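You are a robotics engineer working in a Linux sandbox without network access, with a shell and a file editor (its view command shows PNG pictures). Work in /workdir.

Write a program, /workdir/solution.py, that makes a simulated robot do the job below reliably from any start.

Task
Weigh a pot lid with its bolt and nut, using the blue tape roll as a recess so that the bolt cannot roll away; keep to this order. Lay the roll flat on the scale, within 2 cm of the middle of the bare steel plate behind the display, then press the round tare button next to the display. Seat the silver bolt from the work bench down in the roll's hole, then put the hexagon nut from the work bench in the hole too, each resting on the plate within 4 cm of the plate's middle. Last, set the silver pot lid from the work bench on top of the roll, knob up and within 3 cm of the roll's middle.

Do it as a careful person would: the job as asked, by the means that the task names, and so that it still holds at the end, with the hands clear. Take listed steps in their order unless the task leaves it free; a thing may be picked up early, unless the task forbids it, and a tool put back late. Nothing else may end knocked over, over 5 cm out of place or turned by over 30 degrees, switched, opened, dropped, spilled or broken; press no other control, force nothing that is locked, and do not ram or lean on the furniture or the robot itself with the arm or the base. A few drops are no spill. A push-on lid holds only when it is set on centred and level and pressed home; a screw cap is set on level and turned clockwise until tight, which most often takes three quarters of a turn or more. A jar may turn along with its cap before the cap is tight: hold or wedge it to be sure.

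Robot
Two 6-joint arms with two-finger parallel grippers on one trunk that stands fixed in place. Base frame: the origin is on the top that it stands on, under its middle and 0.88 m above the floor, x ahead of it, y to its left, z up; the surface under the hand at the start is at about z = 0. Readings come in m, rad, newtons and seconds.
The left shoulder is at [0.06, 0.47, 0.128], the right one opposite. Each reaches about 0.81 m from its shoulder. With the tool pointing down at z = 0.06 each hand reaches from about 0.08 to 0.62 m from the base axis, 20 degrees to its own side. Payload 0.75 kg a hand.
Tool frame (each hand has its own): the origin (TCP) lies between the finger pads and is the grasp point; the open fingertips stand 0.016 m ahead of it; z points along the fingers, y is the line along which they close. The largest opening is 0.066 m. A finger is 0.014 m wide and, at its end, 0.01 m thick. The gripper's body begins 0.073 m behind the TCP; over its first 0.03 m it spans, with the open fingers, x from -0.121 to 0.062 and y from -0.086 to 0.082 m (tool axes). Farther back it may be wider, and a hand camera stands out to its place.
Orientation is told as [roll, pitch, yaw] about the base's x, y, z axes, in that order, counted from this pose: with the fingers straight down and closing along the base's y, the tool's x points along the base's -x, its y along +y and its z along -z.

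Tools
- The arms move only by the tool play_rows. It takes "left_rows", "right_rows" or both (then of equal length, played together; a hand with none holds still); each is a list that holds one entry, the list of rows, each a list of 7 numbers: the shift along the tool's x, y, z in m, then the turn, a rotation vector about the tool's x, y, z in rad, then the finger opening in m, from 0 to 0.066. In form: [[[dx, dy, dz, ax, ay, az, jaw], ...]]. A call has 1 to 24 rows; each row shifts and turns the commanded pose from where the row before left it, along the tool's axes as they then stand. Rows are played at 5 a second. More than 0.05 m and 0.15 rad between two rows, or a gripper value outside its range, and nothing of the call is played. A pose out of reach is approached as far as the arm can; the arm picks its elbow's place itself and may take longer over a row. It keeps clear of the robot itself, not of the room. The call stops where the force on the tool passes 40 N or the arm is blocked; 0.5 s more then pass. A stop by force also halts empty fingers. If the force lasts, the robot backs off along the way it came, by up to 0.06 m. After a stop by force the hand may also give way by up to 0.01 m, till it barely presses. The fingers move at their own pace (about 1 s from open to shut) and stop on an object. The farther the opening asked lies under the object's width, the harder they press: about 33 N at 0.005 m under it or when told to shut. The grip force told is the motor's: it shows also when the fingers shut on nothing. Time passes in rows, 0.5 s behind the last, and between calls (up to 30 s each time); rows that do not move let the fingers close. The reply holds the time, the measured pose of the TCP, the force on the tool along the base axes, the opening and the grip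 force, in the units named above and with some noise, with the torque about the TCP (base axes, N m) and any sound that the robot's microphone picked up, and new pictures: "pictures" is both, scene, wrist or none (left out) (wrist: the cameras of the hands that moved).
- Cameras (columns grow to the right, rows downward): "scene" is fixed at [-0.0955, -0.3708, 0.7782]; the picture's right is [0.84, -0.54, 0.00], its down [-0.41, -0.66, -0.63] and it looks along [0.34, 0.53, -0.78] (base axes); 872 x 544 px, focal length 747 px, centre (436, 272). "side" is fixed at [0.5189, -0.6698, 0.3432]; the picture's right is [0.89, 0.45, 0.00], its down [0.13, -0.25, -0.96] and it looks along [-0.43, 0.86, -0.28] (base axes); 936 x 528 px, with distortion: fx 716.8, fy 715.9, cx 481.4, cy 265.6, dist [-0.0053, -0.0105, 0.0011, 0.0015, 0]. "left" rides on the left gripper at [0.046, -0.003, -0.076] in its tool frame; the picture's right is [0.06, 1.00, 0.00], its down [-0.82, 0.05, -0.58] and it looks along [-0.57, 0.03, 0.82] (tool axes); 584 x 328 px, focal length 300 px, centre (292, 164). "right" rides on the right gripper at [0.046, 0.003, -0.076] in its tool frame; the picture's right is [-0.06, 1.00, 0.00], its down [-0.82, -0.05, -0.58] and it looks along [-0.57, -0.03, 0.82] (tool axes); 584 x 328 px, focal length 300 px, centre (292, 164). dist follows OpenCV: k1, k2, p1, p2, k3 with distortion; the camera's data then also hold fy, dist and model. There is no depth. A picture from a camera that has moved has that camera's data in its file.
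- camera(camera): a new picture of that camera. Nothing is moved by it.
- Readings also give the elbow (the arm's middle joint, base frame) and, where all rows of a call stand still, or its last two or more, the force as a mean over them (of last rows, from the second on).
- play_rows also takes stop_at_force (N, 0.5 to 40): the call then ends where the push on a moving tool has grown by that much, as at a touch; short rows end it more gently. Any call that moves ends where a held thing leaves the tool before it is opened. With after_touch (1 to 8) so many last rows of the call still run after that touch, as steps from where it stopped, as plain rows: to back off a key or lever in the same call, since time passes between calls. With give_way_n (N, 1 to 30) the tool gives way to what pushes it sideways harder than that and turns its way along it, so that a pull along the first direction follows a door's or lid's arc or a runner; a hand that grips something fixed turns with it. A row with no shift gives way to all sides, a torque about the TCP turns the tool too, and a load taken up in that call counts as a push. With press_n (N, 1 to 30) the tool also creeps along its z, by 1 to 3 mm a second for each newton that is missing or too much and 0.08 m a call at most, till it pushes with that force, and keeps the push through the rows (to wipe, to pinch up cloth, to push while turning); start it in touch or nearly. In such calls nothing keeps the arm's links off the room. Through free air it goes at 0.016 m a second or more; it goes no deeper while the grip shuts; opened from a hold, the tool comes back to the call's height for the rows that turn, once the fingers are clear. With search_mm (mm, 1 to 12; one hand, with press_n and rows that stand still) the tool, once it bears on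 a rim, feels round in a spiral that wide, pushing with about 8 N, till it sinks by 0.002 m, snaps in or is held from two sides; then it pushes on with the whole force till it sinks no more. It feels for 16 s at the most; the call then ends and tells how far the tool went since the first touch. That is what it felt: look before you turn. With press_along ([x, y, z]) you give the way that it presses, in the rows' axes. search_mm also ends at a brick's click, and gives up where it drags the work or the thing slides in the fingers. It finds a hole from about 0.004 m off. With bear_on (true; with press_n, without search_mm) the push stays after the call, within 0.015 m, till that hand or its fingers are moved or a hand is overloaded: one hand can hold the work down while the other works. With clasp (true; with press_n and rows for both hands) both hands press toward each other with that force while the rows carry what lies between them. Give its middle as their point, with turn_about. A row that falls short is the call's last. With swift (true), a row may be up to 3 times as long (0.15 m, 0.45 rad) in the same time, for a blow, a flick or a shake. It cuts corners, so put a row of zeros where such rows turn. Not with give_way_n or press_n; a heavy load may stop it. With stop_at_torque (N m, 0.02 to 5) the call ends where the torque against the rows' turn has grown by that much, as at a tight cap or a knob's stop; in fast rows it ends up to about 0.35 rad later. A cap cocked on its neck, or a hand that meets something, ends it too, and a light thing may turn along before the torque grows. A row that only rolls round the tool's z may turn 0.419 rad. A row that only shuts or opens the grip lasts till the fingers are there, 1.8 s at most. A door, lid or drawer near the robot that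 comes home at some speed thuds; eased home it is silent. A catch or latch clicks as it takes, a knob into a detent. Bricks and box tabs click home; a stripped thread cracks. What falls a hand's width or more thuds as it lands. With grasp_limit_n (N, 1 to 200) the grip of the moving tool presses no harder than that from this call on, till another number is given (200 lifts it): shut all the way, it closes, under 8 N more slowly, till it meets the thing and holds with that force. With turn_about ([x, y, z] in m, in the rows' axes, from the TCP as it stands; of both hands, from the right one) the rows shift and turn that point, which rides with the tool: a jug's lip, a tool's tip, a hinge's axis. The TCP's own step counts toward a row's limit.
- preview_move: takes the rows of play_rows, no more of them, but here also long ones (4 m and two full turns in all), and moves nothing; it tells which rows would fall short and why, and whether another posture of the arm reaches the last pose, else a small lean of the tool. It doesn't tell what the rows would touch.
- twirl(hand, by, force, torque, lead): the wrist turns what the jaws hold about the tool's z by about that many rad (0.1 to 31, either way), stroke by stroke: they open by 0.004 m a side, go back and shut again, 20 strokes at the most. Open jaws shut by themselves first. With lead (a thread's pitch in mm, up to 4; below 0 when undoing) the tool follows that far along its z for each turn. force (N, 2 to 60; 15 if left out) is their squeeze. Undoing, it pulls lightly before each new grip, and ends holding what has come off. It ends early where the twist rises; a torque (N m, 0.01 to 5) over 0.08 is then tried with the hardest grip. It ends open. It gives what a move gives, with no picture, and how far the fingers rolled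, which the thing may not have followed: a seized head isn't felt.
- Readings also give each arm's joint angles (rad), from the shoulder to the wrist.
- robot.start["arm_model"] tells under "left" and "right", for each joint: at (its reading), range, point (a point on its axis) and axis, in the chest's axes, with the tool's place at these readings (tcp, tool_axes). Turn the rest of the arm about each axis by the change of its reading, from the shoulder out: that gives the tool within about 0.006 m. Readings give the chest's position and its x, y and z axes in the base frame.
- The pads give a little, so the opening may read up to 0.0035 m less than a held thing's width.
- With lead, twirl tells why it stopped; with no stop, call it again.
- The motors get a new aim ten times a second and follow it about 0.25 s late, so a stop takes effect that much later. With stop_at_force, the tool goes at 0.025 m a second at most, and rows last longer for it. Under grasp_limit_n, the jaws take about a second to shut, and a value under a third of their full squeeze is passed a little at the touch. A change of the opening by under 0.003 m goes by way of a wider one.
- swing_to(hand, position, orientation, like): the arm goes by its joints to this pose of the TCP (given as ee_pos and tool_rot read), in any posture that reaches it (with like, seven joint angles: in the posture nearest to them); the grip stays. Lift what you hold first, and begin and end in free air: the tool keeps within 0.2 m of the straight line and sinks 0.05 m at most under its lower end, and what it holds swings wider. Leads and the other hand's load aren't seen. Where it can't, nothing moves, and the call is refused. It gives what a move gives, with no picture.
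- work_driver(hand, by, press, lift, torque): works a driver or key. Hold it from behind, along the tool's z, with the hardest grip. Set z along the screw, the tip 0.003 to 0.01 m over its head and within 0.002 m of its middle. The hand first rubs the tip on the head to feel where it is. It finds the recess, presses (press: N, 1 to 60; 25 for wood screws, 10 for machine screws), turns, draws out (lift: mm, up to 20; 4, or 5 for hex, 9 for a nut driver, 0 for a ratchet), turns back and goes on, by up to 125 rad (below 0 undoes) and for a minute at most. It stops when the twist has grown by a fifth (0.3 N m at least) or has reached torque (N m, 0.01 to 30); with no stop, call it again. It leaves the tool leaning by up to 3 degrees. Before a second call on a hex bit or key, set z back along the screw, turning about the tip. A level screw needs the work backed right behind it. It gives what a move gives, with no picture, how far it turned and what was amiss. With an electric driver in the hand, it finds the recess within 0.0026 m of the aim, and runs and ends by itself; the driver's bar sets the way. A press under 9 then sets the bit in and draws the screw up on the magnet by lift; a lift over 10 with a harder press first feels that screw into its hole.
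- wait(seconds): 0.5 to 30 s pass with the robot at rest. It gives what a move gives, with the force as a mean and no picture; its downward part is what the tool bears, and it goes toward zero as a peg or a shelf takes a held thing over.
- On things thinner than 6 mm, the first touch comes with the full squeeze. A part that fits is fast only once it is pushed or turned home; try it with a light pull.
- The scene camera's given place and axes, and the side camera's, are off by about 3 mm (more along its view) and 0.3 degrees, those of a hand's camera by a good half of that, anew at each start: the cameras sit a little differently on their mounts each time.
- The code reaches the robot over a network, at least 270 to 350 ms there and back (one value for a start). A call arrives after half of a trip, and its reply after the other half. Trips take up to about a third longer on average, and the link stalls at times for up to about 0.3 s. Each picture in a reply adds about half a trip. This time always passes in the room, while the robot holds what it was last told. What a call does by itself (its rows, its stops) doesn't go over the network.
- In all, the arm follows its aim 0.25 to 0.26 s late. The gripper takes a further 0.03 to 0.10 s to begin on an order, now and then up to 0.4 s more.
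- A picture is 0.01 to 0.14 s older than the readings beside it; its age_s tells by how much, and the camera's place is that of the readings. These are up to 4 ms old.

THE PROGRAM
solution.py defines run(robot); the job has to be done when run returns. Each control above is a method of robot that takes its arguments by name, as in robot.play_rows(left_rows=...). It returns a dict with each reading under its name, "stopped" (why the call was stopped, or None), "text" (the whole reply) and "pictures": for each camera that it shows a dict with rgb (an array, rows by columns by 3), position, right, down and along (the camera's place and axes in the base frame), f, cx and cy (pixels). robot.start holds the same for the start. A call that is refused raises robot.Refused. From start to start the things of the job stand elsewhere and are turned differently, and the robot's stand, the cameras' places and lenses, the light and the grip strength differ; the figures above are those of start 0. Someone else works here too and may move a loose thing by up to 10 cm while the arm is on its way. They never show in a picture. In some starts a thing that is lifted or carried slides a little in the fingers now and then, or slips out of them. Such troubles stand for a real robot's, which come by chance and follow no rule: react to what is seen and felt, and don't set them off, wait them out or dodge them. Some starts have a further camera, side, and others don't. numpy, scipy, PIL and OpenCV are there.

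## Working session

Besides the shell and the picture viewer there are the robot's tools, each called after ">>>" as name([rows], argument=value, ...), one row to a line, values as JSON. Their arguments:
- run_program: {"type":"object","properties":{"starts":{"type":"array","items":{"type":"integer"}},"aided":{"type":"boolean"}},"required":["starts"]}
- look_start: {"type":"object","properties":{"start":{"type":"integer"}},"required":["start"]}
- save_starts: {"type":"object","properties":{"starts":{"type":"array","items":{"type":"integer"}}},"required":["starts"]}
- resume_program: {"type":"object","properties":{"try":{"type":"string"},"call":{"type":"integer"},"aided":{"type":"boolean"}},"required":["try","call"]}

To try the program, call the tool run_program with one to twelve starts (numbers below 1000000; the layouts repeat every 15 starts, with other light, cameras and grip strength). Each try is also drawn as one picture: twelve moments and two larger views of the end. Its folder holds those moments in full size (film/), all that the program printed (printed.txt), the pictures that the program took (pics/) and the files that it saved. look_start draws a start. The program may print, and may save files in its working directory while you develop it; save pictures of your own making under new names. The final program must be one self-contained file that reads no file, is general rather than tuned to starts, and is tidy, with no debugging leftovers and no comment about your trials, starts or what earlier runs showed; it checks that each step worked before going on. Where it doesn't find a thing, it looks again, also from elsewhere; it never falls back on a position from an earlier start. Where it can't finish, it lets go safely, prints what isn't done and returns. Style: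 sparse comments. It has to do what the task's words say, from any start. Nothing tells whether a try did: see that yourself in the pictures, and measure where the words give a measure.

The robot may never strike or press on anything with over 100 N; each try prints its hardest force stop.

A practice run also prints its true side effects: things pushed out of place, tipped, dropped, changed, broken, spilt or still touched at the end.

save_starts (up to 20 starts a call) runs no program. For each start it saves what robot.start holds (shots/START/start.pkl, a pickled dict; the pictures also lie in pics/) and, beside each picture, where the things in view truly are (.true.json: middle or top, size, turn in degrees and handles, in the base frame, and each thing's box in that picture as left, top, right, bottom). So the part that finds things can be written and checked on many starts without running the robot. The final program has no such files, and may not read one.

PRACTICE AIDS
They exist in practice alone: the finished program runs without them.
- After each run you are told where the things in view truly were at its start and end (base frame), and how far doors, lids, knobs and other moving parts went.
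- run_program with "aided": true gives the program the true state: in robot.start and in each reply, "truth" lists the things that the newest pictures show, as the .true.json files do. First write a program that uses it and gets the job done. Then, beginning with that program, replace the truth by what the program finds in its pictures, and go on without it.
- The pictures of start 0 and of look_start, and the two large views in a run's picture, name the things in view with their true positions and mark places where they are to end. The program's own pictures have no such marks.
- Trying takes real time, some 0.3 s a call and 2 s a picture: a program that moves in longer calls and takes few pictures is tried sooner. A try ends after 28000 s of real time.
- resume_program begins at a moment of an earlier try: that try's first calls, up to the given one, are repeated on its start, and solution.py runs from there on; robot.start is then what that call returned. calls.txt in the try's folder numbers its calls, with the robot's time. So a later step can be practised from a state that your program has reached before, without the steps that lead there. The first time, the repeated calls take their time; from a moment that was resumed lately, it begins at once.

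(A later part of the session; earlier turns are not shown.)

```bash
cd /workdir && cat src/f_bench.py
```

```text
# ---------------------------------------------------------------- the bench

TILTS = [np.eye(4)] + [frame(UP * 0.025 * tilt, rot(tilt * heading(yaw + 3.5 * tilt)))
                       for tilt in (0.15, 0.3) for yaw in ROUND[::4]]


def distinct(matches, distance):
    """The three best matches that lie apart."""
    ranked = sorted(matches, key=merit, reverse=True)
    return [match for k, match in enumerate(ranked)
            if all(apart(match.pose, better.pose) > distance for better in ranked[:k])][:3]


def trusted(match, hints):
    """Less is asked of a match at a place where the thing has been seen before."""
    expected = any(apart(match.pose, hint) < 0.006 for hint in hints)
    return match.merit > (min(match.thing.sure, 0.48) if expected else match.thing.sure)


class Bench:
    """Where the things are, and how to find them."""

    def __init__(self, robot, arms):
        self.robot, self.arms = robot, arms
        self.places, self.seated = {}, []

    def use(self, arm):
        for other in self.arms:
            if other is not arm:
                other.park()
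        return arm

    def by_nearness(self, position):
        return sorted(self.arms, key=lambda arm: np.linalg.norm(arm.shoulder - position) - 0.15 * (not arm.parked))

    def shape(self, thing):
        """A thing in the posture in which it was last seen."""
        return next((shape for shape in SHAPES[thing.name] if shape in self.places), thing)

    def note(self, thing, pose):
        if thing is ROLL:
            for inner in map(self.shape, self.seated):
                self.places[inner] = frame((pose - self.places[ROLL])[:3, 3] * [1, 1, 0]) @ self.places[inner]
        self.places.pop(self.shape(thing), None)
        self.places[thing] = pose

    def floors(self, thing):
        """The heights at which a thing may lie: on the bench, the scale, the roll's rim or the bolt's shank."""
        floors = [0.0]
        if thing is not SCALE and SCALE in self.places:
            floors.append(SCALE.height)
        if thing in (BOLT, *SHAPES["nut"]) and ROLL in self.places:
            floors.append(self.places[ROLL][2, 3] + ROLL.height)
        if thing is NUT and BOLT in self.seated:
            floors.append(SCALE.height + 0.011)
        return floors

    def floor_under(self, thing, pose):
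        return min(self.floors(thing), key=lambda z: abs(z - pose[2, 3]))

    def room(self, thing, points, floor):
        """The distance of each point from the other things that stand over a floor and are known for sure."""
        others = [other for other in self.places if not other.small] + [self.shape(other) for other in self.seated]
        gaps = [other.gap(self.places[other], points, floor) for other in others if other.name != thing.name]
        return np.min(gaps + [np.ones(points.shape[:-1])], axis=0)

    def footing(self, thing, points, floor):
        """How far each point is, in plan, from what stands over a floor and from what makes that floor."""
        sunk = points - 0.06 * UP
        return self.room(thing, sunk, floor), self.room(thing, sunk, floor - 0.008) * (floor > 0)

    def bears(self, thing, points, floor):
        """Tells at which points the thing can lie on a floor."""
        free, overhang = self.footing(thing, points, floor)
        fits = (free > thing.berth) & (overhang < thing.size / 4) & ~(thing.propped & (free > thing.size))
        return (fits | (thing is SCALE)) & (points[..., 0] < BENCH[1] - 0.015)

    def doubt(self, thing, pose):
        """Nothing passes through other things or stays up unpropped; the scale's button and digits resemble a nut."""
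        if thing is SCALE and SCALE in self.places:
            return 0.7 * (abs(wrap(yaw_of(pose) - yaw_of(self.places[SCALE]))) > 2)
        if isinstance(thing, Bolt):
            body, floor = apply(pose, thing.body), pose[2, 3]
            room, plan = self.room(thing, body, floor).min(), self.footing(thing, body, floor)[0].min()
            unpropped = max(ramp(room, 0.008, 0.014), ramp(plan, 0.001, 0.005))
            return ramp(room, 0.003, -0.001) + thing.propped * (0.3 + unpropped)
        if isinstance(thing, Nut) and SCALE in self.places:
            free, overhang = self.footing(thing, pose[:3, 3], self.floor_under(thing, pose))
            x, y, _ = apply(inverse(self.places[SCALE]), pose[:3, 3]) - SCALE.button
            mimic = 1.5 * (np.hypot(x, y) < 0.014) + 0.6 * (abs(x) < 0.016 and 0.018 < y < 0.092)
            return mimic + max(ramp(free, 0.002, -0.001), ramp(overhang, 0.002, 0.006))
        return 0.0

    def fit(self, view, thing, pose, reach, tilts=TILTS[:1]):
        """Fits a thing that lies level or, if it is large, tilted."""
        turn = 0.15 if len(thing.turns) > 1 else 0.001
        match = view.fit(thing, pose, [0.004, 0.004, 0.002, 0.006, 0.006, turn], reach)
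        if thing in (ROLL, LID) and match.likeness > 0.5:
            loose = [0.01, 0.01, 0.01, 0.15, 0.15, turn]
            tilted = max((view.fit(thing, match.pose @ tilt, loose, 8) for tilt in tilts), key=merit)
            match = tilted if tilted.score > match.score + 0.08 else match
        return match._replace(merit=match.merit * (1 - 0.35 * self.doubt(thing, match.pose)))

    def polish(self, view, thing, pose):
        best = max((self.fit(view, thing, variant @ jitter, 3 if thing.small else 6)
                    for variant in thing.variants(pose) for jitter in thing.jitters), key=merit)
        for _ in range(2 if thing in (ROLL, LID) else 0):
            tilted = self.fit(view, thing, best.pose, 3, TILTS)
            best = tilted if tilted.merit > best.merit + 0.05 else best
        return best

    def search(self, view, thing, area, floors, count=4):
        found = []
        for floor in floors:
            for pose in view.candidates(thing, area, floor, count, allowed=partial(self.bears, thing, floor=floor)):
                found += [self.fit(view, thing, variant, 3 if thing.small else 4) for variant in thing.variants(pose)]
        found = [max(match, self.polish(view, thing, match.pose), key=merit) for match in distinct(found, thing.size)]
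        return distinct(found, thing.size)

    def follow(self, view, thing):
        """A thing's exact pose, if it is about where it was; else None."""
        match = self.polish(view, thing, self.places[thing])
        if not trusted(match, [self.places[thing]] if thing.small else []):
            return None
        # The arms are calibrated on the scale's noted pose, so that stays as it is.
        if thing is not SCALE:
            self.note(thing, match.pose)
        return match.pose

    def spot(self, view, thing, guess):
        """The best match in a hand camera's view about a guess, in any posture, or None."""
        area = square(guess, 0.12)
        found = [self.polish(view, shape, self.places[shape]) for shape in SHAPES[thing.name] if shape in self.places]
        for shape in SHAPES[thing.name]:
            found += self.search(view, shape, area, self.floors(shape))
            best = max(found, key=merit, default=None)
            if best and best.merit > best.thing.sure + 0.1:
                area = square(best.pose[:3, 3], 0.02)
        return best

    def overview(self):
        self.use(None)
        names = [name for name in ("scene", "side") if name in self.robot.start["pictures"]]
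        return [View(self.robot.camera(camera=name)["pictures"][name]) for name in names]

    def survey(self, thing, views):
        """The likeliest places of a thing by the fixed cameras."""
        found = distinct([match for view in views for match in self.search(view, thing, BENCH, [0.0], 8)], 0.05)
        return [level([*m.pose[:2, 3], 0.0], yaw_of(m.pose)) for m in found if m.merit > 0.6 * thing.sure]

    def sides(self, position, first=0):
        """A place, with each arm and turn of the hand to look at it."""
        return product([position], self.by_nearness(position), np.roll([0.0, 0.8, -0.8], -first))

    def guesses(self, thing, glimpses, first):
        """Where to look and how: the last place, the fixed cameras' picks, the whole bench, what was glimpsed."""
        if self.shape(thing) in self.places:
            yield from self.sides(self.places[self.shape(thing)][:3, 3], first)
        for pose in self.survey(thing, self.overview()):
            yield pose[:3, 3], None, 0.0
        for y, x in product((-0.16, -0.32, 0.0, 0.16, 0.32), (0.2, 0.35)):
            yield np.array([x, y, 0.0]), None, 0.0
        for glimpse in distinct(glimpses, 0.02):
            yield from self.sides(glimpse.pose[:3, 3])

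    def views(self, guesses, distance):
        """Takes a hand camera's view of each guess that is in reach."""
        for position, arm, turn in guesses:
            arm = arm or self.by_nearness(position)[0]
            pose = arm.viewpoint(position, distance, turn)
            if pose is not None:
                self.use(arm).travel(pose)
                arm.grip(WIDE)
                yield position, arm.look()

    def find(self, thing, first=0):
        """Locates a thing with a hand camera and returns the view that shows it; first varies the side to look from."""
        known, glimpses = [self.places[shape] for shape in SHAPES[thing.name] if shape in self.places], []
        for guess, view in self.views(self.guesses(thing, glimpses, first), thing.distance):
            for other in (ROLL, LID, *self.seated):
                near = other in self.places and apart(self.places[other], frame(guess)) < other.size + 0.06
                if near and other is not thing:
                    self.follow(view, other)
            match = self.spot(view, thing, guess)
            if match is None:
                continue
            if trusted(match, known + [glimpse.pose for glimpse in glimpses if glimpse.merit > 0.42]):
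                self.note(match.thing, match.pose)
                return view
            glimpses.append(match)
        raise Trouble(f"the {thing.name} was not found")

    def calibrate(self, arm, scale):
        """Sights the scale from several sides; tells whether one set of offsets fits all the views."""
        side, shots = -np.sign(self.use(arm).shoulder[1]), []
        for distance, turn in [(0.33, -0.8), (0.3, 0.0), (0.27, 0.8), (0.23, -0.3)]:
            pose = arm.viewpoint(apply(scale, [-0.012, 0, 0]), distance, turn * side)
            if pose is not None:
                arm.travel(pose, min(pose[2, 3], 0.17))
                view = arm.look()
                shots.append((arm.angles, view))
        models = [Calibration(arm.chain, arm.model.nominal) for _ in shots]
        merits = [model.learn(shots[k:] + shots[:k], scale) for k, model in enumerate(models)]
        if len(shots) < 3 or np.min(merits, axis=1).max() < SCALE.sure:
            return False
        arm.model = models[np.sum(merits, axis=1).argmax()]
        return True

    def learn(self, attempt):
        """Calibrates both arms on the scale, which must stay put meanwhile, and finds the things roughly."""
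        earlier = self.overview()
        self.places.clear()
        self.places.update((SCALE, pose) for pose in self.survey(SCALE, earlier)[:1])
        if SCALE not in self.places or attempt > 1:
            self.find(SCALE)
        scale = self.places[SCALE]
        if not all(self.calibrate(arm, scale) for arm in reversed(self.arms)):
            raise Mishap("the views of the scale disagree")
        later = self.overview()
        before, after = (max(self.fit(view, SCALE, scale, 3).merit for view in views) for views in (earlier, later))
        if after < 0.7 * before:
            raise Mishap("the scale has moved")
        for thing in (ROLL, LID, BOLT, NUT):
            self.places.update((thing, pose) for pose in self.survey(thing, later)[:1])

    def reads_zero(self, view):
        """Whether the display's writing is as short as "0 g"; None if it cannot be seen."""
        scale = self.follow(view, SCALE)
        if scale is None:
            return None
        y, x = np.meshgrid(np.linspace(0.028, -0.028, 113), np.linspace(0.01, -0.01, 41))
        points = apply(scale, SCALE.display + np.dstack([x, y, np.zeros_like(x)]))
        if not view.shows(points.reshape(-1, 3)).all():
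            return None
        grey = sample(view.rgb, view.project(points))[..., 1].astype(float)
        dark, light = np.percentile(grey, [2, 75])
        inked = np.flatnonzero((grey < (dark + light) / 2)[:, 4:-4].sum(0) > 2)
        return np.ptp(inked) * 0.0005 < 0.03 if len(inked) and dark < 0.8 * light else None
```

```bash
cd /workdir && cat src/g_job.py
```

```text
# ---------------------------------------------------------------- the job

# The grip is the tool's pose in the thing's frame.
Hold = namedtuple("Hold", "arm thing grip width")
PALM = np.array([[x, y, -0.073] for x in np.linspace(-0.121, 0.062, 5) for y in (-0.086, 0.0, 0.082)])
CARRY, TRIES = 0.065, 12


class Job:
    """Plans and makes the moves, and checks each by sight."""

    def __init__(self, robot):
        self.arms = [Arm(robot, hand) for hand in ("right", "left")]
        self.bench = Bench(robot, self.arms)
        self.places, self.homes, self.failed, self.load = self.bench.places, {}, [], None

    def costs(self, arm, thing, tools, jaw, floor, poses=None):
        """How awkward each tool pose is: by reach, wrist roll, lean and nearness to other things."""
        lifted = tools.copy()
        lifted[:, 2, 3] += CARRY - floor
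        reach, roll = arm.strain(lifted)
        cost = 3 * np.clip((reach - 0.555) / 0.03, 0, None) ** 2 + (roll / 1.5) ** 4 + 6 * (1 + tools[:, 2, 2])
        cost[(reach > arm.REACH) | (np.abs(roll) > 2.4)] = np.inf
        heights = np.r_[0:0.031:0.005, 0.045, 0.06]
        fingers = [finger_points(jaw, side, 0.001, heights, (0.014, 0.01)) for side in (-1, 1)]
        palm = apply_each(tools, PALM)
        points = np.hstack([apply_each(tools, np.vstack(fingers)), palm])
        cost += 1e4 * np.maximum(-0.001 - points[..., 2].min(1), 0)
        if poses is not None and thing.small:
            points = np.hstack([points, apply_each(poses, thing.hull)])
        for other, pose in self.places.items():
            if other is not thing:
                cost += 20 * np.exp(-other.gap(pose, points, floor).min(1) / 0.003)
        behind = np.maximum(BENCH[1] + 0.025 - palm[..., 0], palm[..., 2] - 0.15).min(1)
        trunk = np.hypot(palm[..., 0], palm[..., 1]).min(1) - 0.05
        return cost + 8 * np.exp(-behind / 0.01) + 8 * np.exp(-trunk / 0.01)

    def plate(self):
        return self.places[SCALE] @ frame(SCALE.plate)

    def goals(self, thing, arm, back):
        """The poses in which a thing may be set down: for the job, or back where it came from."""
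        if back:
            return [self.homes[thing.name] @ level(0, turn) @ thing.topple for turn in thing.alike]
        if thing is ROLL:
            return [level([*self.plate()[:2, 3], SCALE.height], turn) for turn in thing.alike]
        hole = np.array([*self.places[ROLL][:2, 3], SCALE.height])
        if thing is LID:
            return [level(hole + UP * (ROLL.height - LID.hollow), turn) for turn in thing.alike]
        if thing is BOLT:
            # Across the other arm's way and a little towards it, to leave room for the nut.
            way = next(other for other in self.arms if other is not arm).bearing(hole)
            spot = hole - 0.008 * heading(way)
            return [level(spot, way + turn) @ frame([0.001, 0, 0]) for turn in (-np.pi / 2, np.pi / 2)]
        rings = [arc(radius, 0, count)[:-1] for radius, count in ((0.007, 8), (0.011, 16), (0.015, 24), (0.019, 24))]
        spots = hole + np.vstack(rings)
        spots = spots[np.linalg.norm(spots - self.plate()[:3, 3], axis=1) < 0.031]
        return [level(spot, turn) for spot in spots for turn in ROUND]

    def placing(self, hold, back=False):
        """The cost and the pose of the best way to set down a thing held so."""
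        arm, thing, grip, width = hold
        poses = np.array(self.goals(thing, arm, back))
        costs = self.costs(arm, thing, poses @ grip, width + 0.007, poses[0, 2, 3], poses)
        return costs.min(), poses[costs.argmin()]

    def holds(self, thing, pose):
        """The ways to take a thing, the easiest first: cost, stance of the hand, hold and opening."""
        leans = np.radians([0, 8, 16, 24, -8, -16] if thing.small else [0, 8, 16, 24])
        options, stances = [], list(product((0, np.pi), leans))
        # On the roll's rim, the fingers must stay well over the wall.
        lift = 0.002 if thing.small and pose[2, 3] > SCALE.height + 0.01 else 0.0
        for arm, pinch, share in product(self.arms, thing.pinches, (1, 0.5)):
            jaw = min(pinch.width + 2 * share * thing.slack, WIDE)
            grips = np.array([hand_pose(pinch.tip + UP * (lift + 0.005 * abs(lean)), pinch.turn + flip, lean)
                              for flip, lean in stances])
            costs = self.costs(arm, thing, pose @ grips, jaw, pose[2, 3]) + pinch.cost + 4 * (1 - share)
            for tool in self.failed:
                costs += 3 * np.exp(-(((pose @ grips - tool) * [2, 2, 2, 60]) ** 2).sum((1, 2)))
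            options += [(cost, stance, Hold(arm, thing, grip, pinch.width), jaw)
                        for cost, stance, grip in zip(costs, stances, grips)]
        return sorted(options, key=itemgetter(0))

    def plan(self, thing, back):
        """The best hold and opening for both taking and placing, and whether to go by way of the thing's old place."""
        pose, weighed, least, best = self.settle(thing), Counter(), np.inf, None
        astray = thing.small and apart(pose, self.homes.get(thing.name, pose)) > 0.04
        for cost, stance, hold, jaw in self.holds(thing, pose):
            if cost < least and weighed[hold.arm, stance] < 4 and hold.arm.solve(pose @ hold.grip) is not None:
                weighed[hold.arm, stance] += 1
                for detour in {back, back or astray}:
                    total = cost + self.placing(hold, detour)[0] + 5 * detour
                    if total < least:
                        least, best = total, (hold, jaw, detour)
        if best is None:
            raise Mishap("it is out of reach")
        return best

    def settle(self, thing):
        """Puts a thing's noted pose level on its floor, unless it is clearly tilted or raised."""
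        pose = self.places[thing]
        floor = self.bench.floor_under(thing, pose)
        if tilt_of(pose) < 0.06 and abs(floor - pose[2, 3]) < 0.005:
            self.places[thing] = level([*pose[:2, 3], floor], yaw_of(pose))
        return self.places[thing]

    def pick(self, hold, jaw):
        arm, thing, grip, width = hold
        planned = self.places[thing]
        self.bench.use(arm).travel(raised(planned @ grip @ frame([0.02, 0, 0]), 0.055))
        arm.grip(WIDE)
        # A thing that has been found here again and again may be hidden from just above.
        hidden = sum(apart(tool, planned @ grip) < 0.015 for tool in self.failed) > 1
        self.failed.append(planned @ grip)
        if self.bench.follow(arm.look(), thing) is None and not hidden:
            raise Mishap("it is no longer there")
        pose = self.settle(thing)
        if abs(wrap(yaw_of(pose) - yaw_of(planned))) > 2:
            grip = thing.variants(np.eye(4))[-1] @ grip
        tool = pose @ grip
        arm.grip(jaw)
        if not arm.lower(tool, [0.03, 0.015, 0.006, 0.0]) and arm.pose[2, 3] > tool[2, 3] + thing.height / 2:
            raise Mishap("the fingers met something")
        arm.grip(0.0)
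        if not width - 0.006 < arm.opening < width + 0.005:
            raise Mishap("the grasp missed")
        self.failed.clear()
        self.homes.setdefault(thing.name, pose)
        # The fingers centre the thing along the line on which they close.
        off, closing = (inverse(pose) @ arm.pose - grip)[:3, 3], grip[:3, 1]
        arm.held, self.load = arm.opening, hold._replace(grip=frame(off - (off @ closing) * closing) @ grip)

    def carry(self, back):
        """Lifts the load and brings it over its goal."""
        arm, thing, grip, _ = self.load
        height = max(CARRY, self.places[thing][2, 3] + 0.025) + grip[2, 3]
        goal = self.placing(self.load, back)[1]
        arm.rise(height)
        arm.travel(raised(goal @ grip, CARRY - goal[2, 3]), height)
        return goal

    def set_down(self, goal):
        """Lowers the load till it is borne; tells whether that was at about the right height."""
        arm, thing, grip, _ = self.load
        borne = not arm.lower(goal @ grip, [0.034, 0.022, 0.013, 0.005]) or arm.touch(0.014, 0.0025)
        return borne and arm.pose[2, 3] - (goal @ grip)[2, 3] < (0.005 if thing.small else 0.018)

    def release(self):
        """Opens the fingers, notes where the load has been left, and lifts the hand clear."""
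        (arm, thing, grip, _), self.load = self.load, None
        self.places[thing] = arm.pose @ inverse(grip)
        arm.grip(arm.opening + (0.009 if thing.small else 0.02))
        arm.rise(max(arm.CRUISE, arm.pose[2, 3] + 0.05))

    def slide(self):
        """Draws the roll over the plate to its middle, so that what lies in it goes along."""
        arm, shift = self.load.arm, (self.plate() - self.places[ROLL])[:3, 3] * [1, 1, 0]
        arm.move(frame(shift + 0.002 * UP) @ arm.pose, 0.005)
        self.release()

    def place(self):
        arm, thing = self.load[:2]
        if thing is ROLL and self.in_place(ROLL, 0.025):
            return self.slide()
        for _ in range(3):
            goal = self.carry(False)
            if thing.small:
                if self.bench.follow(arm.look(), ROLL) is None:
                    raise Mishap("the roll is no longer there")
                goal = self.placing(self.load)[1]
            if self.set_down(goal):
                return self.release()
        raise Mishap("it does not come to rest in its place")

    def back_off(self):
        """Takes back to the bench what is still held, or else sets it down on the spot, and lifts the hands clear."""
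        if self.load:
            arm, borne = self.load.arm, False
            with suppress(Mishap):
                borne = arm.held and self.set_down(self.carry(True))
            with suppress(Mishap):
                if arm.held and not borne:
                    arm.touch(0.15, 0.004)
            with suppress(Mishap):
                self.release()
        for arm in self.arms:
            with suppress(Mishap):
                if not arm.parked:
                    arm.grip(max(arm.opening + 0.009, arm.jaw))
                    arm.rise(arm.CRUISE)

    def in_place(self, thing, slack=0.0):
        pose, plate = self.places[thing], self.plate()
        over = pose[2, 3] - SCALE.height
        if thing is ROLL:
            return apart(pose, plate) < 0.007 + slack and abs(over) < 0.006 and tilt_of(pose) < 0.09
        if thing is LID:
            return apart(pose, self.places[ROLL]) < 0.02 and 0.006 < over < 0.02 and tilt_of(pose) < 0.12
        outmost = np.linalg.norm((apply(pose, thing.hull) - self.places[ROLL][:3, 3])[:, :2], axis=1).max()
        seated = abs(over) < 0.006 and (thing is BOLT or isinstance(thing, Nut))
        return seated and outmost < ROLL.hole + 0.004 and apart(pose, plate) < 0.037

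    def restore(self):
        """Brings a displaced roll back to the middle and sees to what was in it."""
        print("roll: it has been displaced")
        seated, self.bench.seated = self.bench.seated, []
        for thing in [ROLL, *seated]:
            self.put(thing)

    def confirm(self, view, thing):
        """Finds a thing anew unless the view shows it where it was."""
        pose = self.bench.follow(view, thing)
        if pose is None or apart(pose, self.places[thing]) > 0.005:
            self.bench.find(thing)

    def put(self, thing):
        """Looks for a thing and moves it, till it is seen to be in its place."""
        mishaps = 0
        for attempt in range(TRIES + 1):
            try:
                view = self.bench.find(thing, mishaps)
                shape = self.bench.shape(thing)
                covering = thing is LID and apart(self.places[LID], self.places[ROLL]) < 0.125
                needs_roll = thing is not ROLL and not covering
                if attempt:
                    self.confirm(view, SCALE)
                if attempt and needs_roll:
                    self.confirm(view, ROLL)
                if needs_roll and not self.in_place(ROLL, 0.002 if thing.small else 0.008):
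                    self.restore()
                elif self.in_place(shape):
                    if thing.small:
                        self.bench.seated.append(thing)
                    return
                elif attempt < TRIES:
                    hold, jaw, back = self.plan(shape, covering or (thing is BOLT and shape.odd))
                    self.pick(hold, jaw)
                    (self.back_off if back else self.place)()
            except Mishap as mishap:
                print(f"{thing.name}: {mishap}")
                mishaps += 1
                self.back_off()
        raise Trouble(f"the {thing.name} could not be put in its place")

    def tare(self, attempt):
        """Presses the button with the shut fingers, a little harder at each attempt, and reads the display."""
        if attempt:
            self.bench.find(SCALE)
        button, display = apply(self.settle(SCALE), [SCALE.button, SCALE.display])
        arm = self.bench.use(self.bench.by_nearness(button)[0])
        tools = np.array([hand_pose(button, turn) for turn in ROUND])
        tool = tools[self.costs(arm, None, tools, 0.0, SCALE.height).argmin()]
        arm.travel(raised(tool, 0.06))
        arm.grip(0.0)
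        if arm.lower(tool, [0.028, 0.013, 0.004]):
            arm.touch(0.012, 0.004 + 0.001 * attempt)
        arm.rise(arm.CRUISE)
        readings = (self.bench.reads_zero(view) for _, view in self.bench.views(self.bench.sides(display), 0.21))
        if not next((zero for zero in readings if zero is not None), False):
            raise Mishap("the display is not seen to read zero")

    def persist(self, step):
        """Repeats a step till it goes through without a mishap."""
        for attempt in range(5):
            try:
                return step(attempt)
            except Mishap as mishap:
                print(f"{step.__name__}: {mishap}")
                self.back_off()
        raise Trouble("the step fails again and again")


def run(robot):
    job = Job(robot)
    steps = [("find the things", job.persist, job.bench.learn),
             ("roll on the scale", job.put, ROLL),
             ("tare", job.persist, job.tare),
             ("bolt in the roll", job.put, BOLT),
             ("nut in the roll", job.put, NUT),
             ("lid on the roll", job.put, LID)]
    for done, (_, step, argument) in enumerate(steps):
        try:
            step(argument)
        except Exception as trouble:
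            print(f"Stopped: {trouble}. Not done: {', '.join(name for name, _, _ in steps[done:])}.")
            job.back_off()
            break
    else:
        print("Done.")
    for arm in job.arms:
        with suppress(Mishap):
            arm.park()
```

>>> run_program(starts=[140,141,142,143,144,145,146,147,148,149,150,151])

```text
start 140: the program ran to its end; ended at 408 s after 169 calls; force stops 0; side effects: none; picture: runs/029_start140/film.png
truly, at the start (base frame, m): masking tape middle [0.325, -0.226, 0.013], turned -66.0 degrees; kitchen scale pan top [0.323, -0.031, 0.018], turned -90.0 degrees; kitchen scale tare button middle [0.219, -0.086, 0.019], slid to -0.0 (shut 0.0, open 0.002); bolt middle [0.197, -0.218, 0.009], turned -149.0 degrees; nut middle [0.207, 0.079, 0.004], turned -6.0 degrees; metal lid middle [0.38, 0.164, 0.031], turned -91.0 degrees; kitchen scale middle [0.305, -0.031, 0.009], turned -90.0 degrees; copper drum middle [0.588, -0.189, 0.072], turned -70.0 degrees; sanding block middle [0.27, 0.32, 0.015], turned -10.0 degrees; hand brush middle [0.4, 0.42, 0.039], turned -87.0 degrees; copper drum middle [0.62, -0.508, 0.072], turned -20.0 degrees
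truly, at the end (base frame, m): masking tape middle [0.322, -0.026, 0.031], turned -60.0 degrees; kitchen scale pan top [0.323, -0.031, 0.018], turned -90.0 degrees; kitchen scale tare button middle [0.219, -0.086, 0.019], slid to -0.0 (shut 0.0, open 0.002); bolt middle [0.316, -0.019, 0.027], turned -153.0 degrees; nut middle [0.327, -0.049, 0.022], turned -15.0 degrees; metal lid middle [0.323, -0.028, 0.058], turned -148.0 degrees; polish tin middle [0.265, 0.47, 0.014], turned -80.0 degrees; sanding block middle [0.27, 0.32, 0.015], turned -10.0 degrees; hand brush middle [0.4, 0.42, 0.039], turned -87.0 degrees; degreaser bottle middle [0.385, 0.63, 0.112], turned -70.0 degrees; index card middle [0.25, 0.65, 0.001], turned -86.0 degrees; ink pad middle [0.143, 0.675, 0.008], turned 0.0 degrees; copper drum middle [0.6, 0.44, 0.072], turned -90.0 degrees; pot handle middle [0.046, 0.703, 0.008], turned -81.0 degrees; copper drum middle [0.62, -0.508, 0.072], turned -20.0 degrees
truly, parts that move: kitchen scale tare button slides from 0 (shut) to 2 (open) mm: -0 at the start, -0 to 2 on the way, -0 at the end
bolt: it slipped out of the fingers
Done.

start 141: the program ran to its end; ended at 487 s after 197 calls; force stops 0; side effects: none; picture: runs/029_start141/film.png
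truly, at the start (base frame, m): masking tape middle [0.33, -0.269, 0.013], turned 7.0 degrees; kitchen scale pan top [0.323, -0.081, 0.018], turned -90.0 degrees; kitchen scale tare button middle [0.219, -0.136, 0.019], slid to -0.0 (shut 0.0, open 0.002); bolt middle [0.198, -0.281, 0.009], turned 109.0 degrees; nut middle [0.215, 0.056, 0.004], turned 32.0 degrees; metal lid middle [0.372, 0.115, 0.031], turned -1.0 degrees; kitchen scale middle [0.305, -0.081, 0.009], turned -90.0 degrees; copper drum middle [0.62, -0.558, 0.072], turned -20.0 degrees; sanding block middle [0.27, 0.27, 0.015], turned -10.0 degrees; copper drum middle [0.588, -0.239, 0.072], turned -70.0 degrees; hand brush middle [0.4, 0.37, 0.039], turned -87.0 degrees; polish tin middle [0.265, 0.42, 0.014], turned -80.0 degrees
truly, at the end (base frame, m): masking tape middle [0.32, -0.083, 0.031], turned 3.0 degrees; kitchen scale pan top [0.323, -0.081, 0.018], turned -90.0 degrees; kitchen scale tare button middle [0.219, -0.136, 0.019], slid to -0.0 (shut 0.0, open 0.002); bolt middle [0.318, -0.074, 0.026], turned 28.0 degrees; nut middle [0.327, -0.095, 0.022], turned -180.0 degrees; metal lid middle [0.32, -0.08, 0.058], turned -76.0 degrees; degreaser bottle trigger middle [0.375, 0.609, 0.18], turned to -0.0 degrees (shut 0.0, open 20.0); polish tin middle [0.265, 0.42, 0.014], turned -80.0 degrees; degreaser bottle middle [0.385, 0.58, 0.112], turned -70.0 degrees; hand brush middle [0.4, 0.37, 0.039], turned -87.0 degrees; sanding block middle [0.27, 0.27, 0.015], turned -10.0 degrees; index card middle [0.25, 0.6, 0.001], turned -86.0 degrees; ink pad middle [0.143, 0.625, 0.008], turned 0.0 degrees; pot handle middle [0.046, 0.653, 0.008], turned -81.0 degrees; copper drum middle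 [0.6, 0.39, 0.072], turned -90.0 degrees; rubber stamp middle [0.385, 0.73, 0.039], turned -90.0 degrees
truly, parts that move: kitchen scale tare button slides from 0 (shut) to 2 (open) mm: -0 at the start, -0 to 2 on the way, -0 at the end; degreaser bottle trigger turns from 0 (shut) to 20 (open) degrees: -0 at the start, -0 to -0 on the way, -0 at the end
roll: it is no longer there
bolt: it slipped out of the fingers
Done.

start 142: the program ran to its end; ended at 386 s after 157 calls; force stops 0; side effects: none; picture: runs/029_start142/film.png
truly, at the start (base frame, m): masking tape middle [0.34, -0.21, 0.013], turned -90.0 degrees; kitchen scale pan top [0.323, -0.031, 0.018], turned -90.0 degrees; kitchen scale tare button middle [0.219, -0.086, 0.019], slid to -0.0 (shut 0.0, open 0.002); bolt middle [0.231, -0.164, 0.009], turned -71.0 degrees; nut middle [0.211, 0.169, 0.004], turned -101.0 degrees; metal lid middle [0.35, 0.17, 0.031], turned -90.0 degrees; kitchen scale middle [0.305, -0.031, 0.009], turned -90.0 degrees; copper drum middle [0.588, -0.189, 0.072], turned -70.0 degrees; sanding block middle [0.27, 0.32, 0.015], turned -10.0 degrees; hand brush middle [0.4, 0.42, 0.039], turned -87.0 degrees; copper drum middle [0.62, -0.508, 0.072], turned -20.0 degrees
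truly, at the end (base frame, m): masking tape middle [0.321, -0.03, 0.031], turned -73.0 degrees; kitchen scale pan top [0.323, -0.031, 0.018], turned -90.0 degrees; kitchen scale tare button middle [0.219, -0.086, 0.019], slid to -0.0 (shut 0.0, open 0.002); bolt middle [0.314, -0.022, 0.027], turned -153.0 degrees; nut middle [0.328, -0.05, 0.022], turned -135.0 degrees; metal lid middle [0.322, -0.031, 0.058], turned -90.0 degrees; polish tin middle [0.265, 0.47, 0.014], turned -80.0 degrees; sanding block middle [0.27, 0.32, 0.015], turned -10.0 degrees; hand brush middle [0.4, 0.42, 0.039], turned -87.0 degrees; degreaser bottle middle [0.385, 0.63, 0.112], turned -70.0 degrees; index card middle [0.25, 0.65, 0.001], turned -86.0 degrees; ink pad middle [0.143, 0.675, 0.008], turned 0.0 degrees; copper drum middle [0.6, 0.44, 0.072], turned -90.0 degrees; pot handle middle [0.046, 0.703, 0.008], turned -81.0 degrees; copper drum middle [0.62, -0.508, 0.072], turned -20.0 degrees
truly, parts that move: kitchen scale tare button slides from 0 (shut) to 2 (open) mm: -0 at the start, -0 to 2 on the way, -0 at the end
roll: it is no longer there
Done.

start 143: the program ran to its end; ended at 401 s after 169 calls; force stops 0; side effects: none; picture: runs/029_start143/film.png
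truly, at the start (base frame, m): masking tape middle [0.325, -0.176, 0.013], turned 85.0 degrees; kitchen scale pan top [0.323, 0.019, 0.018], turned -90.0 degrees; kitchen scale tare button middle [0.219, -0.036, 0.019], slid to -0.0 (shut 0.0, open 0.002); bolt middle [0.199, -0.139, 0.009], turned 7.0 degrees; nut middle [0.197, 0.189, 0.004], turned 179.0 degrees; metal lid middle [0.35, 0.22, 0.031], turned -90.0 degrees; kitchen scale middle [0.305, 0.019, 0.009], turned -90.0 degrees; copper drum middle [0.588, -0.139, 0.072], turned -70.0 degrees; sanding block middle [0.27, 0.37, 0.015], turned -10.0 degrees; hand brush middle [0.4, 0.47, 0.039], turned -87.0 degrees; copper drum middle [0.62, -0.458, 0.072], turned -20.0 degrees
truly, at the end (base frame, m): masking tape middle [0.322, 0.021, 0.031], turned 105.0 degrees; kitchen scale pan top [0.323, 0.019, 0.018], turned -90.0 degrees; kitchen scale tare button middle [0.219, -0.036, 0.019], slid to -0.0 (shut 0.0, open 0.002); bolt middle [0.318, 0.03, 0.027], turned 30.0 degrees; nut middle [0.334, 0.009, 0.022], turned -165.0 degrees; metal lid middle [0.324, 0.02, 0.058], turned -89.0 degrees; sanding block middle [0.27, 0.37, 0.015], turned -10.0 degrees; polish tin middle [0.265, 0.52, 0.014], turned -80.0 degrees; hand brush middle [0.4, 0.47, 0.039], turned -87.0 degrees; degreaser bottle middle [0.385, 0.68, 0.112], turned -70.0 degrees; index card middle [0.25, 0.7, 0.001], turned -86.0 degrees; ink pad middle [0.143, 0.725, 0.008], turned 0.0 degrees; copper drum middle [0.6, 0.49, 0.072], turned -90.0 degrees; copper drum middle [0.62, -0.458, 0.072], turned -20.0 degrees
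truly, parts that move: kitchen scale tare button slides from 0 (shut) to 2 (open) mm: -0 at the start, -0 to 2 on the way, -0 at the end; degreaser bottle trigger turns from 0 (shut) to 20 (open) degrees: -0 at the start, -0 to -0 on the way, -0 at the end
lid: it slipped out of the fingers
lid: it is no longer there
Done.

start 144: the program ran to its end; ended at 370 s after 149 calls; force stops 0; side effects: none; picture: runs/029_start144/film.png
truly, at the start (base frame, m): masking tape middle [0.339, -0.249, 0.013], turned -163.0 degrees; kitchen scale pan top [0.323, -0.031, 0.018], turned -90.0 degrees; kitchen scale tare button middle [0.219, -0.086, 0.019], slid to -0.0 (shut 0.0, open 0.002); bolt middle [0.197, -0.246, 0.009], turned 164.0 degrees; nut middle [0.235, 0.084, 0.004], turned 128.0 degrees; metal lid middle [0.35, 0.17, 0.031], turned -90.0 degrees; kitchen scale middle [0.305, -0.031, 0.009], turned -90.0 degrees; copper drum middle [0.588, -0.189, 0.072], turned -70.0 degrees; sanding block middle [0.27, 0.32, 0.015], turned -10.0 degrees; hand brush middle [0.4, 0.42, 0.039], turned -87.0 degrees; copper drum middle [0.62, -0.508, 0.072], turned -20.0 degrees; polish tin middle [0.265, 0.47, 0.014], turned -80.0 degrees
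truly, at the end (base frame, m): masking tape middle [0.322, -0.031, 0.031], turned -163.0 degrees; kitchen scale pan top [0.323, -0.031, 0.018], turned -90.0 degrees; kitchen scale tare button middle [0.219, -0.086, 0.019], slid to -0.0 (shut 0.0, open 0.002); bolt middle [0.316, -0.023, 0.027], turned -153.0 degrees; metal lid middle [0.321, -0.031, 0.058], turned -90.0 degrees; polish tin middle [0.265, 0.47, 0.014], turned -80.0 degrees; sanding block middle [0.27, 0.32, 0.015], turned -10.0 degrees; hand brush middle [0.4, 0.42, 0.039], turned -87.0 degrees; degreaser bottle trigger middle [0.375, 0.659, 0.18], turned to -0.0 degrees (shut 0.0, open 20.0); degreaser bottle middle [0.385, 0.63, 0.112], turned -70.0 degrees; index card middle [0.25, 0.65, 0.001], turned -86.0 degrees; ink pad middle [0.143, 0.675, 0.008], turned 0.0 degrees; copper drum middle [0.6, 0.44, 0.072], turned -90.0 degrees; pot handle middle [0.046, 0.703, 0.008], turned -81.0 degrees; copper drum middle [0.62, -0.508, 0.072], turned -20.0 degrees
truly, parts that move: kitchen scale tare button slides from 0 (shut) to 2 (open) mm: -0 at the start, -0 to 2 on the way, -0 at the end; degreaser bottle trigger turns from 0 (shut) to 20 (open) degrees: -0 at the start, -0 to -0 on the way, -0 at the end
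Done.

start 145: the program ran to its end; ended at 400 s after 148 calls; force stops 0; side effects: none; picture: runs/029_start145/film.png
truly, at the start (base frame, m): masking tape middle [0.329, -0.281, 0.013], turned -35.0 degrees; kitchen scale pan top [0.323, -0.081, 0.018], turned -90.0 degrees; kitchen scale tare button middle [0.219, -0.136, 0.019], slid to -0.0 (shut 0.0, open 0.002); bolt middle [0.195, -0.213, 0.009], turned -157.0 degrees; nut middle [0.238, 0.069, 0.004], turned -44.0 degrees; metal lid middle [0.35, 0.12, 0.031], turned -90.0 degrees; kitchen scale middle [0.305, -0.081, 0.009], turned -90.0 degrees; sanding block middle [0.27, 0.27, 0.015], turned -10.0 degrees; copper drum middle [0.588, -0.239, 0.072], turned -70.0 degrees; hand brush middle [0.4, 0.37, 0.039], turned -87.0 degrees; copper drum middle [0.62, -0.558, 0.072], turned -20.0 degrees
truly, at the end (base frame, m): masking tape middle [0.321, -0.079, 0.031], turned -30.0 degrees; kitchen scale pan top [0.323, -0.081, 0.018], turned -90.0 degrees; kitchen scale tare button middle [0.219, -0.136, 0.019], slid to -0.0 (shut 0.0, open 0.002); bolt middle [0.317, -0.071, 0.027], turned -156.0 degrees; nut middle [0.325, -0.094, 0.022], turned -135.0 degrees; metal lid middle [0.322, -0.08, 0.058], turned -75.0 degrees; degreaser bottle trigger middle [0.375, 0.609, 0.18], turned to -0.0 degrees (shut 0.0, open 20.0); polish tin middle [0.265, 0.42, 0.014], turned -80.0 degrees; degreaser bottle middle [0.385, 0.58, 0.112], turned -70.0 degrees; hand brush middle [0.4, 0.37, 0.039], turned -87.0 degrees; sanding block middle [0.27, 0.27, 0.015], turned -10.0 degrees; index card middle [0.25, 0.6, 0.001], turned -86.0 degrees; ink pad middle [0.143, 0.625, 0.008],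 turned 0.0 degrees; pot handle middle [0.046, 0.653, 0.008], turned -81.0 degrees; copper drum middle [0.6, 0.39, 0.072], turned -90.0 degrees; steel parts dish middle [0.235, 0.76, 0.021], turned -90.0 degrees
truly, parts that move: kitchen scale tare button slides from 0 (shut) to 2 (open) mm: -0 at the start, -0 to 2 on the way, -0 at the end; degreaser bottle trigger turns from 0 (shut) to 20 (open) degrees: -0 at the start, -0 to -0 on the way, -0 at the end
Done.

start 146: the program ran to its end; ended at 347 s after 144 calls; force stops 0; side effects: none; picture: runs/029_start146/film.png
truly, at the start (base frame, m): masking tape middle [0.327, -0.199, 0.013], turned 63.0 degrees; kitchen scale pan top [0.323, 0.019, 0.018], turned -90.0 degrees; kitchen scale tare button middle [0.219, -0.036, 0.019], slid to -0.0 (shut 0.0, open 0.002); bolt middle [0.206, -0.183, 0.009], turned -109.0 degrees; nut middle [0.239, 0.273, 0.004], turned 150.0 degrees; metal lid middle [0.356, 0.211, 0.031], turned 2.0 degrees; kitchen scale middle [0.305, 0.019, 0.009], turned -90.0 degrees; copper drum middle [0.588, -0.139, 0.072], turned -70.0 degrees; sanding block middle [0.27, 0.37, 0.015], turned -10.0 degrees; hand brush middle [0.4, 0.47, 0.039], turned -87.0 degrees; copper drum middle [0.62, -0.458, 0.072], turned -20.0 degrees
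truly, at the end (base frame, m): masking tape middle [0.321, 0.016, 0.031], turned 91.0 degrees; kitchen scale pan top [0.323, 0.019, 0.018], turned -90.0 degrees; kitchen scale tare button middle [0.219, -0.036, 0.019], slid to -0.0 (shut 0.0, open 0.002); bolt middle [0.314, 0.024, 0.027], turned -150.0 degrees; nut middle [0.323, 0.003, 0.022], turned 122.0 degrees; metal lid middle [0.321, 0.015, 0.058], turned 4.0 degrees; sanding block middle [0.27, 0.37, 0.015], turned -10.0 degrees; hand brush middle [0.4, 0.47, 0.039], turned -87.0 degrees; polish tin middle [0.265, 0.52, 0.014], turned -80.0 degrees; degreaser bottle middle [0.385, 0.68, 0.112], turned -70.0 degrees; index card middle [0.25, 0.7, 0.001], turned -86.0 degrees; ink pad middle [0.143, 0.725, 0.008], turned 0.0 degrees; copper drum middle [0.6, 0.49, 0.072], turned -90.0 degrees; copper drum middle [0.62, -0.458, 0.072], turned -20.0 degrees
truly, parts that move: kitchen scale tare button slides from 0 (shut) to 2 (open) mm: -0 at the start, -0 to 2 on the way, -0 at the end
Done.

start 147: the program ran to its end; ended at 389 s after 154 calls; force stops 0; side effects: none; picture: runs/029_start147/film.png
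truly, at the start (base frame, m): masking tape middle [0.321, -0.25, 0.013], turned -160.0 degrees; kitchen scale pan top [0.323, -0.081, 0.018], turned -90.0 degrees; kitchen scale tare button middle [0.219, -0.136, 0.019], slid to -0.0 (shut 0.0, open 0.002); bolt middle [0.206, -0.27, 0.009], turned 114.0 degrees; nut middle [0.188, 0.028, 0.004], turned 175.0 degrees; metal lid middle [0.35, 0.12, 0.031], turned -90.0 degrees; degreaser bottle trigger middle [0.375, 0.609, 0.18], turned to -0.0 degrees (shut 0.0, open 20.0); degreaser bottle middle [0.385, 0.58, 0.112], turned -70.0 degrees; hand brush middle [0.4, 0.37, 0.039], turned -87.0 degrees; polish tin middle [0.265, 0.42, 0.014], turned -80.0 degrees; copper drum middle [0.6, 0.39, 0.072], turned -90.0 degrees; index card middle [0.25, 0.6, 0.001], turned -86.0 degrees; sanding block middle [0.27, 0.27, 0.015], turned -10.0 degrees; rubber stamp middle [0.385, 0.73, 0.039], turned -90.0 degrees; small copper drum middle [0.61, 0.69, 0.06], turned -50.0 degrees; ink pad middle [0.143, 0.625, 0.008], turned 0.0 degrees
truly, at the end (base frame, m): masking tape middle [0.321, -0.084, 0.031], turned -118.0 degrees; kitchen scale pan top [0.323, -0.081, 0.018], turned -90.0 degrees; kitchen scale tare button middle [0.219, -0.136, 0.019], slid to -0.0 (shut 0.0, open 0.002); bolt middle [0.318, -0.077, 0.027], turned 24.0 degrees; nut middle [0.328, -0.096, 0.022], turned 180.0 degrees; metal lid middle [0.322, -0.083, 0.058], turned -90.0 degrees; degreaser bottle trigger middle [0.375, 0.609, 0.18], turned to -0.0 degrees (shut 0.0, open 20.0); polish tin middle [0.265, 0.42, 0.014], turned -80.0 degrees; hand brush middle [0.4, 0.37, 0.039], turned -87.0 degrees; degreaser bottle middle [0.385, 0.58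, 0.112], turned -70.0 degrees; sanding block middle [0.27, 0.27, 0.015], turned -10.0 degrees; index card middle [0.25, 0.6, 0.001], turned -86.0 degrees; ink pad middle [0.143, 0.625, 0.008], turned 0.0 degrees; copper drum middle [0.6, 0.39, 0.072], turned -90.0 degrees; rubber stamp middle [0.385, 0.73, 0.039], turned -90.0 degrees; steel parts dish middle [0.235, 0.76, 0.021], turned -90.0 degrees
truly, parts that move: kitchen scale tare button slides from 0 (shut) to 2 (open) mm: -0 at the start, -0 to 2 on the way, -0 at the end; degreaser bottle trigger turns from 0 (shut) to 20 (open) degrees: -0 at the start, -0 to -0 on the way, -0 at the end
roll: it is no longer there
Done.

start 148: the program ran to its end; ended at 358 s after 152 calls; force stops 0; side effects: none; picture: runs/029_start148/film.png
truly, at the start (base frame, m): masking tape middle [0.331, -0.214, 0.013], turned -164.0 degrees; kitchen scale pan top [0.323, -0.031, 0.018], turned -90.0 degrees; kitchen scale tare button middle [0.219, -0.086, 0.019], slid to -0.0 (shut 0.0, open 0.002); bolt middle [0.213, -0.194, 0.009], turned 90.0 degrees; nut middle [0.237, 0.181, 0.004], turned 119.0 degrees; metal lid middle [0.35, 0.17, 0.031], turned -90.0 degrees; kitchen scale middle [0.305, -0.031, 0.009], turned -90.0 degrees; sanding block middle [0.27, 0.32, 0.015], turned -10.0 degrees; copper drum middle [0.588, -0.189, 0.072], turned -70.0 degrees; hand brush middle [0.4, 0.42, 0.039], turned -87.0 degrees
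truly, at the end (base frame, m): masking tape middle [0.321, -0.032, 0.031], turned -165.0 degrees; kitchen scale pan top [0.323, -0.031, 0.018], turned -90.0 degrees; kitchen scale tare button middle [0.219, -0.086, 0.019], slid to -0.0 (shut 0.0, open 0.002); bolt middle [0.319, -0.023, 0.027], turned 27.0 degrees; nut middle [0.334, -0.043, 0.022], turned 75.0 degrees; metal lid middle [0.323, -0.033, 0.058], turned -90.0 degrees; polish tin middle [0.265, 0.47, 0.014], turned -80.0 degrees; sanding block middle [0.27, 0.32, 0.015], turned -10.0 degrees; hand brush middle [0.4, 0.42, 0.039], turned -87.0 degrees; degreaser bottle middle [0.385, 0.63, 0.112], turned -70.0 degrees; index card middle [0.25, 0.65, 0.001], turned -86.0 degrees; ink pad middle [0.143, 0.675, 0.008], turned 0.0 degrees; copper drum middle [0.6, 0.44, 0.072], turned -90.0 degrees; pot handle middle [0.046, 0.703, 0.008], turned -81.0 degrees
truly, parts that move: kitchen scale tare button slides from 0 (shut) to 2 (open) mm: -0 at the start, -0 to 2 on the way, -0 at the end
Done.

start 149: the program ran to its end; ended at 360 s after 145 calls; force stops 0; side effects: none; picture: runs/029_start149/film.png
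truly, at the start (base frame, m): masking tape middle [0.336, -0.199, 0.013], turned -172.0 degrees; kitchen scale pan top [0.323, -0.031, 0.018], turned -90.0 degrees; kitchen scale tare button middle [0.219, -0.086, 0.019], slid to -0.0 (shut 0.0, open 0.002); bolt middle [0.205, -0.23, 0.009], turned 49.0 degrees; nut middle [0.231, 0.217, 0.004], turned -2.0 degrees; metal lid middle [0.35, 0.17, 0.031], turned -90.0 degrees; kitchen scale middle [0.305, -0.031, 0.009], turned -90.0 degrees; copper drum middle [0.588, -0.189, 0.072], turned -70.0 degrees; sanding block middle [0.27, 0.32, 0.015], turned -10.0 degrees; copper drum middle [0.62, -0.508, 0.072], turned -20.0 degrees; hand brush middle [0.4, 0.42, 0.039], turned -87.0 degrees; polish tin middle [0.265, 0.47, 0.014], turned -80.0 degrees; copper drum middle [0.6, 0.44, 0.072], turned -90.0 degrees
truly, at the end (base frame, m): masking tape middle [0.32, -0.035, 0.031], turned -179.0 degrees; kitchen scale pan top [0.323, -0.031, 0.018], turned -90.0 degrees; kitchen scale tare button middle [0.219, -0.086, 0.019], slid to -0.0 (shut 0.0, open 0.002); bolt middle [0.319, -0.028, 0.027], turned 26.0 degrees; nut middle [0.331, -0.049, 0.022], turned -1.0 degrees; metal lid middle [0.32, -0.037, 0.058], turned -90.0 degrees; polish tin middle [0.265, 0.47, 0.014], turned -80.0 degrees; sanding block middle [0.27, 0.32, 0.015], turned -10.0 degrees; hand brush middle [0.4, 0.42, 0.039], turned -87.0 degrees; copper drum middle [0.6, 0.44, 0.072], turned -90.0 degrees; copper drum middle [0.62, -0.508, 0.072], turned -20.0 degrees
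truly, parts that move: kitchen scale tare button slides from 0 (shut) to 2 (open) mm: -0 at the start, -0 to 2 on the way, -0 at the end
Done.

start 150: the program ran to its end; ended at 394 s after 158 calls; force stops 0; side effects: none; picture: runs/029_start150/film.png
truly, at the start (base frame, m): masking tape middle [0.34, -0.16, 0.013], turned -90.0 degrees; kitchen scale pan top [0.323, 0.019, 0.018], turned -90.0 degrees; kitchen scale tare button middle [0.219, -0.036, 0.019], slid to -0.0 (shut 0.0, open 0.002); bolt middle [0.228, -0.146, 0.009], turned 22.0 degrees; nut middle [0.237, 0.224, 0.004], turned 120.0 degrees; metal lid middle [0.35, 0.22, 0.031], turned -90.0 degrees; kitchen scale middle [0.305, 0.019, 0.009], turned -90.0 degrees; sanding block middle [0.27, 0.37, 0.015], turned -10.0 degrees; hand brush middle [0.4, 0.47, 0.039], turned -87.0 degrees; copper drum middle [0.588, -0.139, 0.072], turned -70.0 degrees; copper drum middle [0.6, 0.49, 0.072], turned -90.0 degrees; polish tin middle [0.265, 0.52, 0.014], turned -80.0 degrees
truly, at the end (base frame, m): masking tape middle [0.324, 0.018, 0.031], turned -105.0 degrees; kitchen scale pan top [0.323, 0.019, 0.018], turned -90.0 degrees; kitchen scale tare button middle [0.219, -0.036, 0.019], slid to -0.0 (shut 0.0, open 0.002); bolt middle [0.322, 0.026, 0.027], turned 28.0 degrees; nut middle [0.325, 0.006, 0.022], turned 61.0 degrees; metal lid middle [0.325, 0.015, 0.058], turned -122.0 degrees; sanding block middle [0.27, 0.37, 0.015], turned -10.0 degrees; polish tin middle [0.265, 0.52, 0.014], turned -80.0 degrees; hand brush middle [0.4, 0.47, 0.039], turned -87.0 degrees; degreaser bottle middle [0.385, 0.68, 0.112], turned -70.0 degrees; index card middle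 [0.25, 0.7, 0.001], turned -86.0 degrees; ink pad middle [0.143, 0.725, 0.008], turned 0.0 degrees; copper drum middle [0.6, 0.49, 0.072], turned -90.0 degrees; copper drum middle [0.62, -0.458, 0.072], turned -20.0 degrees
truly, parts that move: kitchen scale tare button slides from 0 (shut) to 2 (open) mm: -0 at the start, -0 to 1.9 on the way, -0 at the end
lid: it is no longer there
Done.

start 151: the program ran to its end; ended at 375 s after 150 calls; force stops 0; side effects: none; picture: runs/029_start151/film.png
truly, at the start (base frame, m): masking tape middle [0.332, -0.29, 0.013], turned -119.0 degrees; kitchen scale pan top [0.323, -0.081, 0.018], turned -90.0 degrees; kitchen scale tare button middle [0.219, -0.136, 0.019], slid to -0.0 (shut 0.0, open 0.002); bolt middle [0.182, -0.258, 0.009], turned 148.0 degrees; nut middle [0.208, 0.027, 0.004], turned 74.0 degrees; metal lid middle [0.35, 0.12, 0.031], turned -90.0 degrees; kitchen scale middle [0.305, -0.081, 0.009], turned -90.0 degrees; copper drum middle [0.62, -0.558, 0.072], turned -20.0 degrees; sanding block middle [0.27, 0.27, 0.015], turned -10.0 degrees; copper drum middle [0.588, -0.239, 0.072], turned -70.0 degrees; hand brush middle [0.4, 0.37, 0.039], turned -87.0 degrees
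truly, at the end (base frame, m): masking tape middle [0.321, -0.08, 0.031], turned -120.0 degrees; kitchen scale pan top [0.323, -0.081, 0.018], turned -90.0 degrees; kitchen scale tare button middle [0.219, -0.136, 0.019], slid to -0.0 (shut 0.0, open 0.002); bolt middle [0.316, -0.073, 0.027], turned -156.0 degrees; nut middle [0.326, -0.098, 0.022], turned 45.0 degrees; metal lid middle [0.322, -0.08, 0.058], turned -75.0 degrees; degreaser bottle trigger middle [0.375, 0.609, 0.18], turned to -0.0 degrees (shut 0.0, open 20.0); polish tin middle [0.265, 0.42, 0.014], turned -80.0 degrees; degreaser bottle middle [0.385, 0.58, 0.112], turned -70.0 degrees; hand brush middle [0.4, 0.37, 0.039], turned -87.0 degrees; sanding block middle [0.27, 0.27, 0.015], turned -10.0 degrees; index card middle [0.25, 0.6, 0.001], turned -86.0 degrees; ink pad middle [0.143, 0.625, 0.008], turned 0.0 degrees; copper drum middle [0.6, 0.39, 0.072], turned -90.0 degrees; steel parts dish middle [0.235, 0.76, 0.021], turned -90.0 degrees; rubber stamp middle [0.385, 0.73, 0.039], turned -90.0 degrees
truly, parts that move: kitchen scale tare button slides from 0 (shut) to 2 (open) mm: -0 at the start, -0 to 2 on the way, -0 at the end; degreaser bottle trigger turns from 0 (shut) to 20 (open) degrees: -0 at the start, -0 to -0 on the way, -0 at the end
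Done.
```

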